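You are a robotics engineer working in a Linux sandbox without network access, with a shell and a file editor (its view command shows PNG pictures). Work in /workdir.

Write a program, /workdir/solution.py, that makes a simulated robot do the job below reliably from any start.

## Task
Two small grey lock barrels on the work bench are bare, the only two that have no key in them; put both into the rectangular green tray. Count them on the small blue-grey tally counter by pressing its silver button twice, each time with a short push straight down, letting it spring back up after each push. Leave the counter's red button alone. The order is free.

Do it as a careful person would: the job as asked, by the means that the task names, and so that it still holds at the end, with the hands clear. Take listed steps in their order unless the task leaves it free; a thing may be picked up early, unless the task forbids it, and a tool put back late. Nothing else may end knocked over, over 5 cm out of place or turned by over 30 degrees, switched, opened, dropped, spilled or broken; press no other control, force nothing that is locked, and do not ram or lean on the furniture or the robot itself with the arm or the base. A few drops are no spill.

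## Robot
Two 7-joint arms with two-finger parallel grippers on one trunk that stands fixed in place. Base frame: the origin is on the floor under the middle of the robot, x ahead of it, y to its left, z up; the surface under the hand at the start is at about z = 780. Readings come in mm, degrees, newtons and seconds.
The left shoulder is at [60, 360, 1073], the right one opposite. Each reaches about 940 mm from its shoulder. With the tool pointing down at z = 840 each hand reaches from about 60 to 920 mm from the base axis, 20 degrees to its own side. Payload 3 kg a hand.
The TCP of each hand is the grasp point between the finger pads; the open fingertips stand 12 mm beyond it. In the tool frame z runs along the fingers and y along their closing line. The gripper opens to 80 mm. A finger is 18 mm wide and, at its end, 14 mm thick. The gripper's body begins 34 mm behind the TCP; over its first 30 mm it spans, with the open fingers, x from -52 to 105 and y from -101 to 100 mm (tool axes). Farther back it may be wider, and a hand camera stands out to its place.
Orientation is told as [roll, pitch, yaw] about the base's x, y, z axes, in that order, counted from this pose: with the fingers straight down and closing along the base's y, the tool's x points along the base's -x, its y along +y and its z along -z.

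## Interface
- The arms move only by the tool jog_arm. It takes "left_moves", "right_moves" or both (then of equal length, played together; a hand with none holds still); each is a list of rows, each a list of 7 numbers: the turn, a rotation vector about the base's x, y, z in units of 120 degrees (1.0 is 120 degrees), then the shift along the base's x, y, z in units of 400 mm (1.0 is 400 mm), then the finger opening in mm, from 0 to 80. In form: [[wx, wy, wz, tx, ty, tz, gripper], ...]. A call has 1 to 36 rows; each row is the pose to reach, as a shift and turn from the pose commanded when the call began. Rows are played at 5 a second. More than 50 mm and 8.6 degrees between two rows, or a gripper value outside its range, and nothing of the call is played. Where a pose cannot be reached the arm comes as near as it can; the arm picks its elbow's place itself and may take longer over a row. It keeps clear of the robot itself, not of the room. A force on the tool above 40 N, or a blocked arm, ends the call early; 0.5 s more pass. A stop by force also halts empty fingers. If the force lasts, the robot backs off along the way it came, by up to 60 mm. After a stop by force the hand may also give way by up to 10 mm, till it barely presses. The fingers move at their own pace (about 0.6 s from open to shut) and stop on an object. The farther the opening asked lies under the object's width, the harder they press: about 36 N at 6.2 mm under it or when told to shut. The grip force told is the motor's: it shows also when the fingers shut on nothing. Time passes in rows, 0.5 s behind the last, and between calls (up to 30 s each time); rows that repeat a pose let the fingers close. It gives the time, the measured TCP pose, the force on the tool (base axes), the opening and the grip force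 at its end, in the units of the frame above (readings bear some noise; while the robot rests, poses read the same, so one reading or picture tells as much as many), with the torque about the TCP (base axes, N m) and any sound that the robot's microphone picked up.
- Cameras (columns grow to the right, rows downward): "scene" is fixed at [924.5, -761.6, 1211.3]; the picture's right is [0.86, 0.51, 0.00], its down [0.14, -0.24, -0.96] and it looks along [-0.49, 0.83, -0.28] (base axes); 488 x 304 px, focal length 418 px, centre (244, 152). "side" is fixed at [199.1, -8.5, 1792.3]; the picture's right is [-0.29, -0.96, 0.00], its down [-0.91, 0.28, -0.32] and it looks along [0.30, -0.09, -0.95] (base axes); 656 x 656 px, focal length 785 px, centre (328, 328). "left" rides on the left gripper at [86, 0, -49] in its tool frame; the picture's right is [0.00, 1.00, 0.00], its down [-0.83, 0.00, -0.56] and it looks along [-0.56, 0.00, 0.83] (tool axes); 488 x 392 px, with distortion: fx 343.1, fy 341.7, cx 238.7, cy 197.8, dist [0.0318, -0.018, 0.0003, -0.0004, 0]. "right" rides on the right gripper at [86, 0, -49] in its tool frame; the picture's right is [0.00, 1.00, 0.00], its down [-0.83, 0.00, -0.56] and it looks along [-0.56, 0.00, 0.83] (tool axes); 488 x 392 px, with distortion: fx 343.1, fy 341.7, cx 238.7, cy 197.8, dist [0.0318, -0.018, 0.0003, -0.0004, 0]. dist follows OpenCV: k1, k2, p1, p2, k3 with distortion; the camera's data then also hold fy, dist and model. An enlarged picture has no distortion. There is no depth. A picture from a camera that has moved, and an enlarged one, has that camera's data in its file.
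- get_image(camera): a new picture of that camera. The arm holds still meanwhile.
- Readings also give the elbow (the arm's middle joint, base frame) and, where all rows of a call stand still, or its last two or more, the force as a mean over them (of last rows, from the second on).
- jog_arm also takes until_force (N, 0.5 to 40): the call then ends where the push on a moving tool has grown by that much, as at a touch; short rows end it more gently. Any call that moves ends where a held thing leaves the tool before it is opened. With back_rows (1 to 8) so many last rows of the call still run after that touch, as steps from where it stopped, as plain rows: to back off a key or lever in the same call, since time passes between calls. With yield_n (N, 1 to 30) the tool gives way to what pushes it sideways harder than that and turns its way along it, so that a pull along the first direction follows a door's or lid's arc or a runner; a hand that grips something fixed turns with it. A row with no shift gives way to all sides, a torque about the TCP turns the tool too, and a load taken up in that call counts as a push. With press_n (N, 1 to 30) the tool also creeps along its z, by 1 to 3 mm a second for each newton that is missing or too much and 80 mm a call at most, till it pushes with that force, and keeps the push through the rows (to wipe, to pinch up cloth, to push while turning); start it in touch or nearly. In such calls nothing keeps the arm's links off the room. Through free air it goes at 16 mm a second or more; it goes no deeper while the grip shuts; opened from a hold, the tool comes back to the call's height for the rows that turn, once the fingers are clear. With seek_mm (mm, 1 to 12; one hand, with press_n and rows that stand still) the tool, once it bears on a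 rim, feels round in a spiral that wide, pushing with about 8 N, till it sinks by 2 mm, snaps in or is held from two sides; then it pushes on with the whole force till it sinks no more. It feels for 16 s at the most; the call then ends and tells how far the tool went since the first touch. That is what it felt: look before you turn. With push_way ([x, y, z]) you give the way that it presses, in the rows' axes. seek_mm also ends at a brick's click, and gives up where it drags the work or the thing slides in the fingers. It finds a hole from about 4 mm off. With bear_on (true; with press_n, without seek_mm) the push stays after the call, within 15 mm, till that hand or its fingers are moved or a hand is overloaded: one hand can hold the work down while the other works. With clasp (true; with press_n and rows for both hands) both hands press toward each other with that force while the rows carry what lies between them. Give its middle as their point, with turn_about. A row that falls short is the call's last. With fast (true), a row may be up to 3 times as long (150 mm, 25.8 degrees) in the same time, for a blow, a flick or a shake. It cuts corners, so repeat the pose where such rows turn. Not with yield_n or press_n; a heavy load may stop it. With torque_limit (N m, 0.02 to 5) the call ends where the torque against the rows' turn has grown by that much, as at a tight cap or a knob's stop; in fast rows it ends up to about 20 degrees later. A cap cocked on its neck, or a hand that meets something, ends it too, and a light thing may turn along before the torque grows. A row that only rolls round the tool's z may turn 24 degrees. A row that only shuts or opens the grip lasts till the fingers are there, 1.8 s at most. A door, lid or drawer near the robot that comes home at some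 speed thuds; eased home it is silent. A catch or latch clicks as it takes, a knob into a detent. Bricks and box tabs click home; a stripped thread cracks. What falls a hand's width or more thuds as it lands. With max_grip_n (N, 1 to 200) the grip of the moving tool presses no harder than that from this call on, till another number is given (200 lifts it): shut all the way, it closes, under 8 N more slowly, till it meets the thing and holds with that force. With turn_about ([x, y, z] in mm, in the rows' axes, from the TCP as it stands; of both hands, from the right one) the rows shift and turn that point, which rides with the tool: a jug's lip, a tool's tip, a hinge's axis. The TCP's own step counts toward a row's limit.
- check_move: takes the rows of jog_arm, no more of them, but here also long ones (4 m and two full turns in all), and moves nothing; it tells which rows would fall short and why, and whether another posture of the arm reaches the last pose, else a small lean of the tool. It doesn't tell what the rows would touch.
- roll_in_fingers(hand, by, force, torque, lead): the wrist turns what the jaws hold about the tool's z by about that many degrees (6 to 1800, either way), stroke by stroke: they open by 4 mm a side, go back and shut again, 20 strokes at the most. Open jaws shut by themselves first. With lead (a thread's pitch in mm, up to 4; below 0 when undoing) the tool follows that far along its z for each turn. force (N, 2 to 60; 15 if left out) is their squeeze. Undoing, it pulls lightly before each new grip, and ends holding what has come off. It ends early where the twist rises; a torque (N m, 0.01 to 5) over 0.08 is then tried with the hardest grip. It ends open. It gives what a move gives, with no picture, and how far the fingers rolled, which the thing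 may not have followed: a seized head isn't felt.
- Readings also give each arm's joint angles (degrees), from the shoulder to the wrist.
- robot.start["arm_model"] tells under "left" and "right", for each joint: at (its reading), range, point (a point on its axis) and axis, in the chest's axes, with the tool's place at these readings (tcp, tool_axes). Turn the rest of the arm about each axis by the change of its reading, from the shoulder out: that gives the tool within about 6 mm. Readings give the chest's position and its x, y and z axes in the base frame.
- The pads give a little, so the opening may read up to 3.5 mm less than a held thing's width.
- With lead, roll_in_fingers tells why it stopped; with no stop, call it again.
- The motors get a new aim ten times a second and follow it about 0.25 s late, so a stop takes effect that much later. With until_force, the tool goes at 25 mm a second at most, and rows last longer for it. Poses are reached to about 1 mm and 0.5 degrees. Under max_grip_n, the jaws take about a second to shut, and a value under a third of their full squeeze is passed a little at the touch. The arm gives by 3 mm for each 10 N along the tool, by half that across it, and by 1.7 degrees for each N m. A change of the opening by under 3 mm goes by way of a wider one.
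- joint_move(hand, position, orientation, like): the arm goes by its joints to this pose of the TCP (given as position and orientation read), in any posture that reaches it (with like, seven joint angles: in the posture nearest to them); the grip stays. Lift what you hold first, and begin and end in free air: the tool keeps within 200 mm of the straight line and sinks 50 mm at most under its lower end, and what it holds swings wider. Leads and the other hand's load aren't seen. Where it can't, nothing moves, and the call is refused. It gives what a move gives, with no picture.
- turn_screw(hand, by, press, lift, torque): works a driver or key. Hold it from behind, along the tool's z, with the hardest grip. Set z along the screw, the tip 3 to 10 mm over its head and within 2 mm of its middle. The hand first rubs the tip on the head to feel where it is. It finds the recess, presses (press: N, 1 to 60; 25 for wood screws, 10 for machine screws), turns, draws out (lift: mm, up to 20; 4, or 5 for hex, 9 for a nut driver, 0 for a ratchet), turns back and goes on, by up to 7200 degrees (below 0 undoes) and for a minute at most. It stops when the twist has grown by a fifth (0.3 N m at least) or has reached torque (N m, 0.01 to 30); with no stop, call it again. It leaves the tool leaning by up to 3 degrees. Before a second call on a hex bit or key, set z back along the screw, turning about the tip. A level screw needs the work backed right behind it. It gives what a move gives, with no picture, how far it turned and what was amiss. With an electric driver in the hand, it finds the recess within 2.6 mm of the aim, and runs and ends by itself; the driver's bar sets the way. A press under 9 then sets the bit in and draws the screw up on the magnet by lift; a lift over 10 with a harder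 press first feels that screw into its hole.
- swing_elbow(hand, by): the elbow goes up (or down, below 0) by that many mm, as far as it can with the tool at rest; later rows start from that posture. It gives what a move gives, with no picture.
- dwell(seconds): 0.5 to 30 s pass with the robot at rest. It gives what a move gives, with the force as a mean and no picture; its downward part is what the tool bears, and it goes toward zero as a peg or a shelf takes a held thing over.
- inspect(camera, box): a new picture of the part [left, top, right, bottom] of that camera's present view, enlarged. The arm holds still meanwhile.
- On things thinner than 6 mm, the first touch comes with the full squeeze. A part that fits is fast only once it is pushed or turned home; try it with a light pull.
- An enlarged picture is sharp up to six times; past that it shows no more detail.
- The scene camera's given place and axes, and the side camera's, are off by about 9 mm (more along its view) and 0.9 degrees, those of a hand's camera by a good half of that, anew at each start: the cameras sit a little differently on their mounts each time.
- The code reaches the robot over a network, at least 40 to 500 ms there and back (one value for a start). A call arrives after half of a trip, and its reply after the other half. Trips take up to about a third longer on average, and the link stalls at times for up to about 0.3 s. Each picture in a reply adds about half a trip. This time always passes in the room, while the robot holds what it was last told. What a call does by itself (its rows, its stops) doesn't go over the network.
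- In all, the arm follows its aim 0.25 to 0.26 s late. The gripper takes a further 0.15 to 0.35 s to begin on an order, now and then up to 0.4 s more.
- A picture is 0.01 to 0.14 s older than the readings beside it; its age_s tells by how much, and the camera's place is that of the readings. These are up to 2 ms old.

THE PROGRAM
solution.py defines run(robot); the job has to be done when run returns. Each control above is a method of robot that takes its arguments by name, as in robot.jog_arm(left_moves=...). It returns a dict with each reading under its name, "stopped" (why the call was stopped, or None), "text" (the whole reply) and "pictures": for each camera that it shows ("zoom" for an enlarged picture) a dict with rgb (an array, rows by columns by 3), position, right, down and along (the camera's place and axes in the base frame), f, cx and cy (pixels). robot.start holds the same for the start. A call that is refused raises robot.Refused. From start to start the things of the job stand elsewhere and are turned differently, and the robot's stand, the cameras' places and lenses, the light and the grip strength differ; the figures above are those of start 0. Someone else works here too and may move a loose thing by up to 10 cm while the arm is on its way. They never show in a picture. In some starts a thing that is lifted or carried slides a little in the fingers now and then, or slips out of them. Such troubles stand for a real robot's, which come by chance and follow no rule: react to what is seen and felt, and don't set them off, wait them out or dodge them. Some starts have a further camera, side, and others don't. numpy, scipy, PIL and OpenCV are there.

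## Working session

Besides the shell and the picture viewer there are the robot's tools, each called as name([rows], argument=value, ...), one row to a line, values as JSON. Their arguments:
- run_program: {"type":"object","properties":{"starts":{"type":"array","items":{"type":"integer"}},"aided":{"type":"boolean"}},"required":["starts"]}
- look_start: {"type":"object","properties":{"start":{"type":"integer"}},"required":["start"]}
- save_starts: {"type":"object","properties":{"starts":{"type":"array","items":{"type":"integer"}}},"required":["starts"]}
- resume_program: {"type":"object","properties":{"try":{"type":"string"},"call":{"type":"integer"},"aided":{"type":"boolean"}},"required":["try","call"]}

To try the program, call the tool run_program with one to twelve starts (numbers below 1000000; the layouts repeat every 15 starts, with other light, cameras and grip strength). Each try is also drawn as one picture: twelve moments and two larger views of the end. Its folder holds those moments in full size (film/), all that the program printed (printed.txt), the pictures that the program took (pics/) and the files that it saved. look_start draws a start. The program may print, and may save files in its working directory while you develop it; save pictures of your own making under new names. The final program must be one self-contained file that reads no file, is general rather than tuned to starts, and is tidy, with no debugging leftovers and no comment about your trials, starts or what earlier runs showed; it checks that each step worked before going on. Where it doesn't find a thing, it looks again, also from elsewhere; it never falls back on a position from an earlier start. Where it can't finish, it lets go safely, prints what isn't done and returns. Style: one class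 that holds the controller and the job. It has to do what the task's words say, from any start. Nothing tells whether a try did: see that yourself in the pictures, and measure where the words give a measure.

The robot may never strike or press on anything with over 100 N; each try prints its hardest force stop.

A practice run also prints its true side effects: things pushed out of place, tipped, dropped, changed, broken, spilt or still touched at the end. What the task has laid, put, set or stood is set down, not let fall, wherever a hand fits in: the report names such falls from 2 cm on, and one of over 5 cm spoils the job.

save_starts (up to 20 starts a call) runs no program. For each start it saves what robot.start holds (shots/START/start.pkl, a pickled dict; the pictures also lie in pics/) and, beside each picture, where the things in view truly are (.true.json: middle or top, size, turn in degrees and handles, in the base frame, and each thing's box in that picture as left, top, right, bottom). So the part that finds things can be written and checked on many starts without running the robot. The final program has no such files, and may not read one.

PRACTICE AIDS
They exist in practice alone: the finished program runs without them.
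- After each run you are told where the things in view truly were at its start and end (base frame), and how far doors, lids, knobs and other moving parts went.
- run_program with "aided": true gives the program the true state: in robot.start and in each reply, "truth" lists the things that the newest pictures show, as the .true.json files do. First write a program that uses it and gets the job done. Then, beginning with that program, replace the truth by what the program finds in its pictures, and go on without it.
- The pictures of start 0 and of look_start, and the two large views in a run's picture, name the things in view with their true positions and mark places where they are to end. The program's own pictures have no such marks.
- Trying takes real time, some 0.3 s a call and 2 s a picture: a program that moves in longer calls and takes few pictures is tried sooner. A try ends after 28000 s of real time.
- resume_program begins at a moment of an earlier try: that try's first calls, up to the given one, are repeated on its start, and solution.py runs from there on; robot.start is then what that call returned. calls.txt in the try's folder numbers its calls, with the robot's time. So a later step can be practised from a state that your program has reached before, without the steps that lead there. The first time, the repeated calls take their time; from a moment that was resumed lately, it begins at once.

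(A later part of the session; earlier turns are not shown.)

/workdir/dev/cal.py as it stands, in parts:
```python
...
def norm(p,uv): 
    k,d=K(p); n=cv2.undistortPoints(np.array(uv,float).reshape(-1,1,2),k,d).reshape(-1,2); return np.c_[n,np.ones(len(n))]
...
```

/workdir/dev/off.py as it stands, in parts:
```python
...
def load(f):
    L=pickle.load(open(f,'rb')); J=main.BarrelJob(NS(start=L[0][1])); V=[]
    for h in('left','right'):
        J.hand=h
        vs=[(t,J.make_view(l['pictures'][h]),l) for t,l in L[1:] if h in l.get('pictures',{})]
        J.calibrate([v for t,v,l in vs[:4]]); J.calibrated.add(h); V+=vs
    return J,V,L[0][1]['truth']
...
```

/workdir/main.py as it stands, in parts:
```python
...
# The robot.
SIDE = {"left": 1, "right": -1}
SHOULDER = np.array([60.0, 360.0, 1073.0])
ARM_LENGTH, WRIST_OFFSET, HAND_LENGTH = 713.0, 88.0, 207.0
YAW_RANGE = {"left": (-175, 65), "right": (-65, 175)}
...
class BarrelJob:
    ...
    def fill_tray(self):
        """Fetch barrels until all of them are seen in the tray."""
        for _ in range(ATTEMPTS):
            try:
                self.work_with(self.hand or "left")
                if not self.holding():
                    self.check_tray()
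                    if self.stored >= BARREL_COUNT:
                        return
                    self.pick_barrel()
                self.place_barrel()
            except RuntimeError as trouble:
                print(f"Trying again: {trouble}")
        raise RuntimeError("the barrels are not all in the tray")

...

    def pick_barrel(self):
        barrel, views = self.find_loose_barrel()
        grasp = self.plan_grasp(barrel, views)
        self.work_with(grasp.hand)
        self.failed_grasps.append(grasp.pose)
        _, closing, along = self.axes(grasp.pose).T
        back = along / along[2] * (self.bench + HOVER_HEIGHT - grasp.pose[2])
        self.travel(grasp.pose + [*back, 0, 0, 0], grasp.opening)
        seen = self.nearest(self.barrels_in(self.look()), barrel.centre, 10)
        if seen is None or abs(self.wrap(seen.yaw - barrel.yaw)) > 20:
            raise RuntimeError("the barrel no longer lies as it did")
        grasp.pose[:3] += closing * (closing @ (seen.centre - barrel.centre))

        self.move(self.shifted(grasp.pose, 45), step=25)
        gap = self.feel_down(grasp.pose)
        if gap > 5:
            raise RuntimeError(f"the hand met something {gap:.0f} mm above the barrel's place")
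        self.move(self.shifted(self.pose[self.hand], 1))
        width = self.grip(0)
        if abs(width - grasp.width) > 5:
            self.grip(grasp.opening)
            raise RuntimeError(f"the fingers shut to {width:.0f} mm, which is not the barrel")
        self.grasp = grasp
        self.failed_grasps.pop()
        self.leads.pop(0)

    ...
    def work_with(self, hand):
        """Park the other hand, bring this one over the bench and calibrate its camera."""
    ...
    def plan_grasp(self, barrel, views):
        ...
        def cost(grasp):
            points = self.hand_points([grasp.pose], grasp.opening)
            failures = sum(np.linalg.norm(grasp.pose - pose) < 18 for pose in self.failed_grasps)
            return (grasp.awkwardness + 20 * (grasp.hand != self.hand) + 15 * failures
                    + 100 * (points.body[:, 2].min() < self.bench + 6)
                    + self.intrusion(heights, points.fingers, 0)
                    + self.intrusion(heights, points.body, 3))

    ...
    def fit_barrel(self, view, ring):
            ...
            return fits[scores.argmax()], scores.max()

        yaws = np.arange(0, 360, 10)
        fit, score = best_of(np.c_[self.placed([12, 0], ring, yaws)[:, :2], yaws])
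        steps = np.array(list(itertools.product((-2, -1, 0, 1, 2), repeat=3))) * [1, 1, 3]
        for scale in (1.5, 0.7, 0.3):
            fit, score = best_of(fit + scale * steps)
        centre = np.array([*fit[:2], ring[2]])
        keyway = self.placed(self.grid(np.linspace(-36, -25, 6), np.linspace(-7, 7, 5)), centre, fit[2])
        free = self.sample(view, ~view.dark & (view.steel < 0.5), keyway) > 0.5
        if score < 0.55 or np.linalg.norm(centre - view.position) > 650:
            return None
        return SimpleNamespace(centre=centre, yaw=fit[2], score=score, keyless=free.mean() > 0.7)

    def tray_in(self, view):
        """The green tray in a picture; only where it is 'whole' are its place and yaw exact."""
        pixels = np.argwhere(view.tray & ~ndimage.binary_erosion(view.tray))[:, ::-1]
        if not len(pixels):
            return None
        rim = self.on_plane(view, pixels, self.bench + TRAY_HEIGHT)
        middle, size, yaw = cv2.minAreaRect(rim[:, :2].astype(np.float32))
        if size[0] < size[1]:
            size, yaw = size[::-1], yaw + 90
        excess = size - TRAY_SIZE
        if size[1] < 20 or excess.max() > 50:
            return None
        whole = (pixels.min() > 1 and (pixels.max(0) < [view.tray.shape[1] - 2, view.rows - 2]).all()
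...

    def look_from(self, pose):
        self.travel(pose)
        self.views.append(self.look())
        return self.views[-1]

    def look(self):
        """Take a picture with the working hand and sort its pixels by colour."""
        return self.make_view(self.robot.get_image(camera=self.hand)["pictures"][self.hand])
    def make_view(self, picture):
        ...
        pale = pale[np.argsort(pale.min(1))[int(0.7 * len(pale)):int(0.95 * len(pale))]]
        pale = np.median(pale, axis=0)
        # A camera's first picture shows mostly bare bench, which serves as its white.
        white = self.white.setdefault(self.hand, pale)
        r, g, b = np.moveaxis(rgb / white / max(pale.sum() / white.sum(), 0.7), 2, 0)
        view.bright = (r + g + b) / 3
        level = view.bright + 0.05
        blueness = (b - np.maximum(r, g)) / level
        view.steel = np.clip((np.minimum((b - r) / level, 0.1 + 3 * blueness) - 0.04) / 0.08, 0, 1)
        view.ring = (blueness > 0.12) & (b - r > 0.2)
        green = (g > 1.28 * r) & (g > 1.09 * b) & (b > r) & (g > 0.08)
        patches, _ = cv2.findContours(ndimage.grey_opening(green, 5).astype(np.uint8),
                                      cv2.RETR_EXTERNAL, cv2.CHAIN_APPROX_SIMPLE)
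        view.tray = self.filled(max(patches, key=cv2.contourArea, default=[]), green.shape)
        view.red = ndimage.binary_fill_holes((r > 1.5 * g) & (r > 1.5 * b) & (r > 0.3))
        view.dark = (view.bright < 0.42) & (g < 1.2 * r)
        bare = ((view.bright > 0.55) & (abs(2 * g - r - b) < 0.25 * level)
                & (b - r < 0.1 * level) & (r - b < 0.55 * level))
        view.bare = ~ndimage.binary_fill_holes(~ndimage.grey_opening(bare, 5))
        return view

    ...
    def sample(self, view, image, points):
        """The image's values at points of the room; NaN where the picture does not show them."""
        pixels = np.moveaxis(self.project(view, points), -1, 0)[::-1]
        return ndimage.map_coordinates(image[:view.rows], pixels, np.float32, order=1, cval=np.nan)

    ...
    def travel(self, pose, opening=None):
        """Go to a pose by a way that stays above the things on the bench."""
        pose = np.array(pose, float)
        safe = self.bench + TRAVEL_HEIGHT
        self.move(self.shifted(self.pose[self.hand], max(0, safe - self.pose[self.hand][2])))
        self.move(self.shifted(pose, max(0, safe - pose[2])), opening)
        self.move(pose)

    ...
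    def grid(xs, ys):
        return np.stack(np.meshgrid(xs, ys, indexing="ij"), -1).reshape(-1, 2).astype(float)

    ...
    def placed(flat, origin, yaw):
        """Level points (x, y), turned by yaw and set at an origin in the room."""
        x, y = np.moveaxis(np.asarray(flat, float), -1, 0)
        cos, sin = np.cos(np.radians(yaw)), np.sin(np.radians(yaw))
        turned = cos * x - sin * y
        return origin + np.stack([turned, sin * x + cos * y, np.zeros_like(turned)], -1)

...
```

View /workdir/dev/a.png

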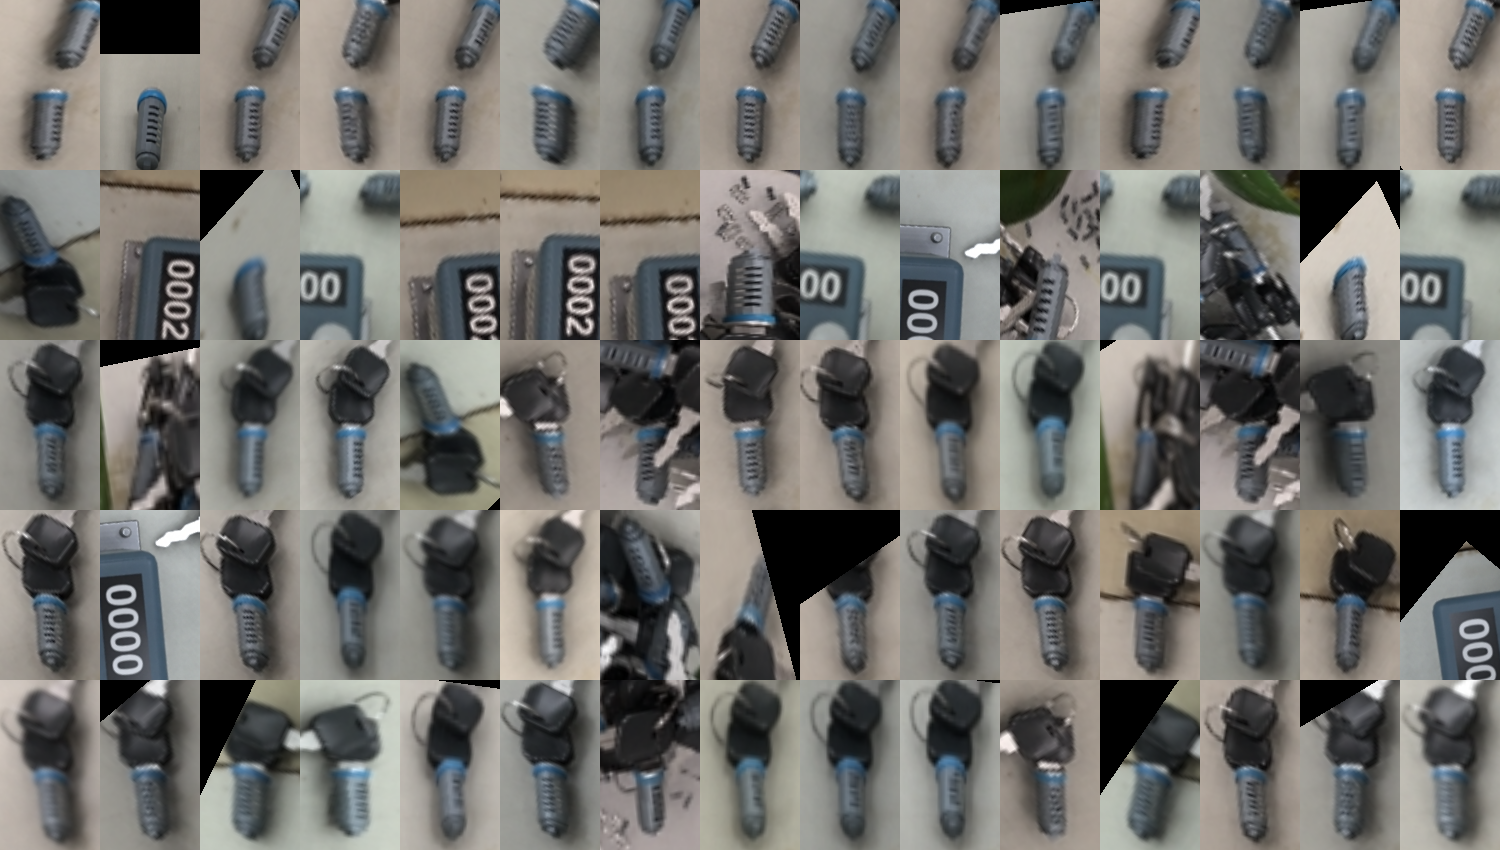

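```bash
cd /workdir && cat > dev/kp2.py <<'EOF'
import sys; sys.path.insert(0,'/workdir/dev')
from rep import *
np.set_printoptions(precision=2)
D=pickle.load(open('/workdir/dev/kp.pkl','rb'))
XS,YS=np.arange(-60,25,.5),np.arange(-25,25,.5)
def reg(m,x0,x1,y):
    return m[(XS>=x0)&(XS<=x1)][:,abs(YS)<=y].astype(np.float32)
def feats(d):
    free=np.where(np.isnan(d['dark']),0,(d['dark']<.5)&(d['steel']<.5))
    c=d['rgb'].astype(np.float32); blue=(c[...,0]-c[...,2])/(c.mean(2)+10)
    B=np.nan_to_num(d['bright'].astype(np.float32))
    side=np.median(reg(blue,-8,12,4))
    ring=max(np.percentile(reg(blue,x,x+1.5,5),30) for x in np.arange(-19,-9))-side
    return [d['score'],reg(free,-36,-25,7).mean(),reg(free,-26,-20,6).mean(),(reg(B,-32,-23,6)<.27).mean(),np.median(reg(B,-32,-23,6)),np.median(reg(B,-9,11,5)),ring]
names='score farfree nearfree black keybright bodybright ring'.split()
F=np.array([feats(d) for d in D]); bare=np.array([d['bare'] for d in D]); kl=np.array([d['keyless'] for d in D]); dist=np.array([d['d'] for d in D])
for d,k in zip(D,range(len(D))):
    if d['keyless'] and not d['bare'] and d['score']>.79: bare[k]=True
q=[0,1,5,25,50,75,95,99,100]
for n,m in (('bare ok',bare&kl),('bare missed',bare&~kl),('false bare',~bare&kl),('keyed',~bare&~kl)):
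    print(n,m.sum())
    for j,x in enumerate(names): print('  %-10s'%x,np.percentile(F[m,j],q))
pickle.dump((F,bare,kl,dist),open('/workdir/dev/kp2.pkl','wb'))
EOF
python dev/kp2.py
```

```text
bare ok 456
  score      [0.57 0.7  0.74 0.79 0.83 0.85 0.9  0.93 0.94]
  farfree    [0.69 0.71 1.   1.   1.   1.   1.   1.   1.  ]
  nearfree   [0.54 0.81 0.98 1.   1.   1.   1.   1.   1.  ]
  black      [0.   0.   0.   0.   0.   0.   0.   0.05 0.67]
  keybright  [0.26 0.46 0.68 0.86 0.9  0.96 1.03 1.1  1.11]
  bodybright [0.35 0.36 0.41 0.47 0.52 0.56 0.6  0.63 0.67]
  ring       [0.18 0.24 0.28 0.39 0.45 0.52 0.68 0.73 0.79]
bare missed 123
  score      [0.77 0.77 0.77 0.79 0.8  0.82 0.85 0.86 0.87]
  farfree    [0.33 0.34 0.44 0.57 0.61 0.65 0.69 0.73 0.74]
  nearfree   [0.58 0.64 0.76 0.92 0.97 1.   1.   1.   1.  ]
  black      [0.   0.   0.   0.   0.   0.02 0.07 0.09 0.18]
  keybright  [0.37 0.37 0.45 0.6  0.66 0.75 0.86 0.99 1.06]
  bodybright [0.49 0.5  0.51 0.53 0.54 0.57 0.6  0.61 0.61]
  ring       [0.28 0.29 0.31 0.36 0.41 0.48 0.53 0.56 0.63]
false bare 21
  score      [0.55 0.56 0.56 0.57 0.62 0.65 0.74 0.74 0.74]
  farfree    [0.77 0.77 0.78 0.82 0.9  1.   1.   1.   1.  ]
  nearfree   [0.09 0.09 0.11 0.37 0.94 1.   1.   1.   1.  ]
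  black      [0.   0.   0.   0.   0.   0.   0.   0.03 0.04]
  keybright  [0.57 0.59 0.67 0.75 0.93 0.98 1.06 1.08 1.09]
  bodybright [0.15 0.15 0.15 0.46 0.47 0.5  0.6  0.71 0.74]
  ring       [-0.01 -0.01 -0.01 -0.    0.01  0.04  0.37  0.38  0.39]
keyed 920
  score      [0.55 0.55 0.57 0.67 0.71 0.79 0.86 0.88 0.89]
  farfree    [0.   0.   0.   0.   0.   0.   0.3  0.66 0.76]
  nearfree   [0.   0.   0.   0.   0.   0.04 0.33 0.48 1.  ]
  black      [0.   0.   0.   0.33 0.92 1.   1.   1.   1.  ]
  keybright  [0.   0.   0.09 0.16 0.22 0.3  0.52 0.74 0.95]
  bodybright [0.15 0.18 0.32 0.49 0.54 0.58 0.67 0.78 1.12]
  ring       [-0.06 -0.04  0.01  0.31  0.4   0.46  0.54  0.61  0.74]
```

```bash
cd /workdir && python - <<'EOF'
s=open('main.py').read()
def rep(old,new):
    global s
    assert s.count(old)==1,(s.count(old),old)
    s=s.replace(old,new)
rep('''        keyway = self.placed(self.grid(np.linspace(-36, -25, 6), np.linspace(-7, 7, 5)), centre, fit[2])
        free = self.sample(view, ~view.dark & (view.steel < 0.5), keyway) > 0.5
        if score < 0.55 or np.linalg.norm(centre - view.position) > 650:
            return None
        return SimpleNamespace(centre=centre, yaw=fit[2], score=score, keyless=free.mean() > 0.7)
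''','''        if score < 0.55 or np.linalg.norm(centre - view.position) > 650:
            return None

        def slices(image, start, end):
            xs = np.arange(start, end + 1)
            points = self.placed(self.grid(xs, np.arange(-5, 6)), centre, fit[2])
            return np.nan_to_num(self.sample(view, image, points)).reshape(len(xs), -1)

        band = np.percentile(slices(view.blue, -19, -9), 30, axis=1).max()
        if (band - np.median(slices(view.blue, -8, 12)) < 0.12
                or np.median(slices(view.bright, -8, 12)) < 0.28):
            return None
        # A key's black head would begin right in front of the ring.
        free = slices(~view.dark & (view.steel < 0.5), -27, -21).mean()
        return SimpleNamespace(centre=centre, yaw=fit[2], score=score, keyless=free > 0.6)
''')
rep('''        view.steel = np.clip((np.minimum((b - r) / level, 0.1 + 3 * blueness) - 0.04) / 0.08, 0, 1)
''','''        view.blue = (b - r) / level
        view.steel = np.clip((np.minimum(view.blue, 0.1 + 3 * blueness) - 0.04) / 0.08, 0, 1)
''')
rep('''                & (b - r < 0.1 * level) & (r - b < 0.55 * level))''','''                & (view.blue > -0.55) & (view.blue < 0.1))''')
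open('main.py','w').write(s)
EOF
python dev/kp.py | head -30
```

```text
Counter({(False, False): 773, (True, True): 570, (False, True): 5, (True, False): 5})
011_start9 17 examine [791.1  36.8 787.3] 0.81 465
012_start11 236 count_barrels>work_with>look_from>look [ 408.1 -179.3  787.2] 0.8 437
012_start11 397 search [ 904.6 -328.5  787.2] 0.56 518
012_start12 85 count_barrels>work_with>look_from>look [ 456.9 -179.4  788.2] 0.87 440
012_start7 36 examine [792.1  36.2 787.7] 0.8 461
```

View /workdir/dev/a.png

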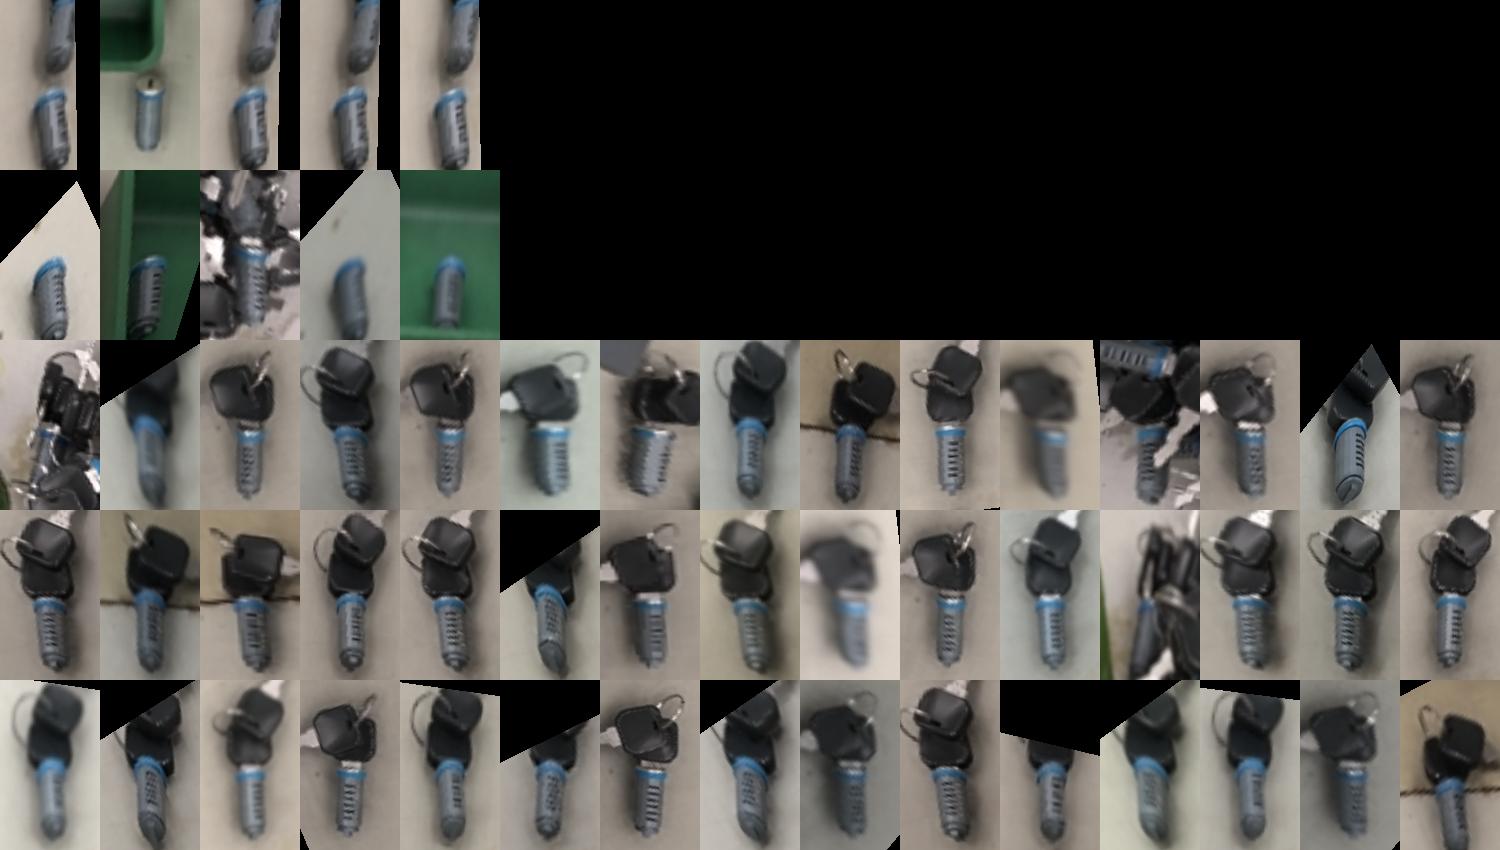

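```bash
cd /workdir && python - <<'EOF'
import pickle,numpy as np,json,glob
for r,ids in (('012_start11',(265,267,268)),('011_start6',(261,262,263))):
    L=pickle.load(open(f'runs/{r}/log.pkl','rb'))
    for i in ids:
        l=L[i][2]; print(r,i,l['right_position'],l['right_orientation'],l['right_joint angles'],'elbow',l['right_elbow'],l['right_contact_force'],(l['stopped'] or '')[:60])
    print([t for t in L[0][2]['truth'] if 'lamp' in t['name']][:1])
m=L[0][2]['arm_model']['right']; print([j['range'] for j in m['joints']] if 'joints' in m else m.keys())
L=pickle.load(open('runs/012_start9/log.pkl','rb'))
for i,(t,k,l) in enumerate(L):
    if 'right_moves' in k: print(i,t[-40:],np.round(l['right_position']),'elbow',np.round(l['right_elbow']))
EOF
```

```text
012_start11 265 [832.9, -308.9, 986.6] [-0.2, -8.1, 31.6] [-11.5, 44.6, 21.9, 69.4, -13.3, 61.3, -22.4] elbow [335.2, -384.9, 1244.8] [0.2, -0.3, -0.3] 
012_start11 267 [854.7, -295.5, 942.6] [0.2, -9.9, 32.9] [-9.5, 51.9, 21.5, 63.7, -13.7, 58.4, -23.7] elbow [357.9, -379.5, 1208.4] [-0.7, 0.1, 0.4] stopped in row 4 (right hand): the arm was blocked; the comm
012_start11 268 [382.7, -180.3, 989.0] [-0.1, 10.2, -49.9] [1.6, -25.1, 24.2, 154.7, 24.6, 54.2, 57.9] elbow [-8.7, -328.2, 1392.2] [-0.6, 0.7, -0.2] 
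[{'name': 'desk lamp', 'centre': [365.0, -600.0, 1008.0], 'size': [170.0, 374.0, 456.0], 'yaw': 145.0, 'tilt': 0, 'foot_top_z': [780.0, 1236.0]}]
011_start6 261 [465.1, -275.1, 906.1] [-0.2, -19.8, 145.0] [97.5, -56.8, -91.3, 139.9, -46.4, 66.9, -102.0] elbow [176.4, -612.7, 1243.9] [-0.4, -0.4, 1.0] 
011_start6 262 [465.5, -275.1, 870.7] [-0.2, -19.8, 145.0] [100.6, -57.6, -97.4, 139.9, -50.3, 63.3, -101.5] elbow [193.6, -614.6, 1238.7] [-0.2, 0.1, 0.5] stopped in row 4 (right hand): the arm was blocked; the comm
011_start6 263 [465.3, -275.6, 905.6] [-0.2, -19.8, 144.9] [97.5, -56.9, -91.4, 139.8, -46.5, 66.9, -102.0] elbow [177.8, -615.7, 1244.9] [0.2, 0.3, 0.1] 
[]
dict_keys(['at', 'range', 'point', 'axis', 'slides', 'tcp', 'tool_axes'])
1 fill_tray>work_with>move>jog [ 424. -304. 1351.] elbow [ -16. -363. 1392.]
2 fill_tray>work_with>move>jog [ 399. -401. 1351.] elbow [ -37. -364. 1383.]
87 count_barrels>work_with>move>jog [ 450. -101. 1350.] elbow [  65. -329. 1396.]
88 rels>work_with>look_from>travel>move>jog [ 461.   -0. 1176.] elbow [ 178. -298. 1369.]
90 rels>work_with>look_from>travel>move>jog [ 480.   80. 1047.] elbow [ 173. -275. 1365.]
92 rels>work_with>look_from>travel>move>jog [450.  -1. 968.] elbow [ 134. -296. 1382.]
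94 rels>work_with>look_from>travel>move>jog [ 480.  -82. 1046.] elbow [  97. -324. 1395.]
96 button>look_at>look_from>travel>move>jog [ 470. -275.  984.] elbow [  32. -318. 1393.]
98 nt_barrels>locate_button>travel>move>jog [ 514. -345.  917.] elbow [ 136. -356. 1389.]
100 count_barrels>travel>move>jog [ 502. -346.  918.] elbow [ 127. -355. 1394.]
102 count_barrels>move>jog [ 503. -347.  854.] elbow [ 179. -361. 1378.]
103 count_barrels>push>push>jog [ 502. -348.  854.] elbow [ 182. -359. 1375.]
104 count_barrels>move>jog [ 503. -347.  917.] elbow [ 129. -356. 1393.]
106 count_barrels>move>jog [ 502. -347.  853.] elbow [ 180. -360. 1376.]
107 count_barrels>push>push>jog [ 502. -346.  854.] elbow [ 180. -361. 1378.]
108 count_barrels>move>jog [ 502. -347.  919.] elbow [ 125. -357. 1393.]
110 search>look_at>look_from>travel>move>jog [ 432. -188.  992.] elbow [  44. -329. 1397.]
112 withdraw>travel>move>jog [ 450. -101. 1002.] elbow [  78. -321. 1397.]
113 withdraw>travel>move>jog [ 449. -101. 1111.] elbow [  34. -328. 1395.]
```

View /workdir/runs/011_start6/film.png

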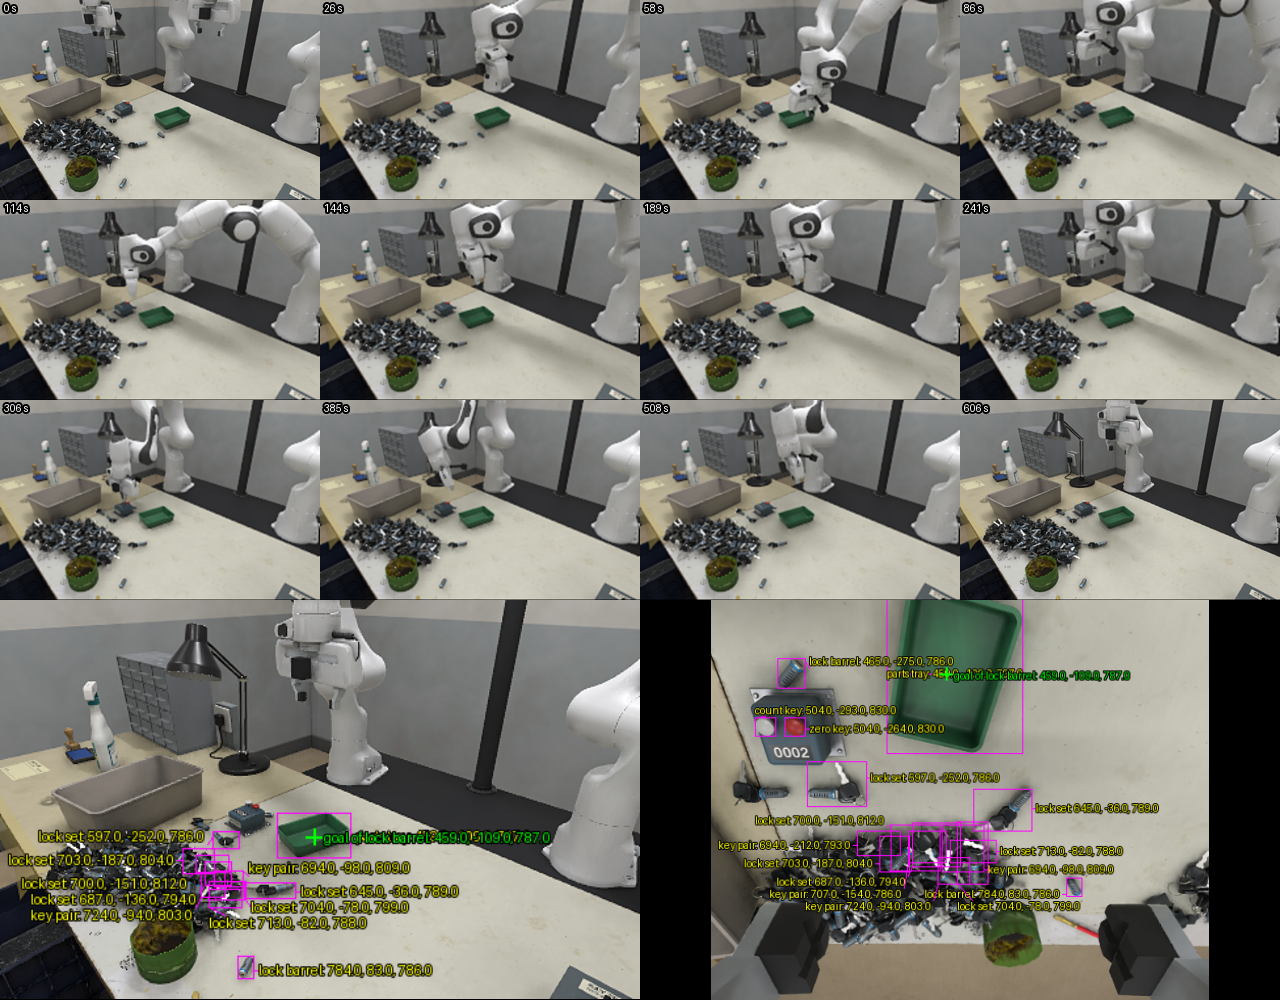

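```bash
cd /workdir && python - <<'EOF'
s=open('main.py').read()
def rep(old,new):
    global s
    assert s.count(old)==1,(s.count(old),old)
    s=s.replace(old,new)
rep("if score < 0.55 or","if score < 0.6 or")
rep('''SIDE = {"left": 1, "right": -1}
''','''SIDE = {"left": 1, "right": -1}
LEADING_HAND = "left"  # searches, and fetches whatever it can reach
''')
rep('self.work_with(self.hand or "left")','self.work_with(self.hand or LEADING_HAND)')
rep('''    def pick_barrel(self):
''','''    def pick_barrel(self):
        self.work_with(LEADING_HAND)
''')
rep("20 * (grasp.hand != self.hand)","40 * (grasp.hand != LEADING_HAND)")
rep('''    def look_from(self, pose):
        self.travel(pose)
''','''    def look_from(self, pose):
        """Take a picture from a pose, or from as near to it as the hand gets, and keep it."""
        try:
            self.travel(pose)
        except RuntimeError as trouble:
            print(f"Looking from elsewhere: {trouble}")
''')
open('main.py','w').write(s)
EOF
python dev/mkfault.py 1:reloc_0_11 2:reloc_1_12 3:reloc_0_13 4:reloc_1_14 7:near_1_3 8:near_0_2 9:near_0_10 11:reloc_0_4 12:reloc_0_15 14:reloc_1_16 >/dev/null && python -c "import ast;ast.parse(open('/workdir/solution.py').read())"
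```

```text
(no output)
```

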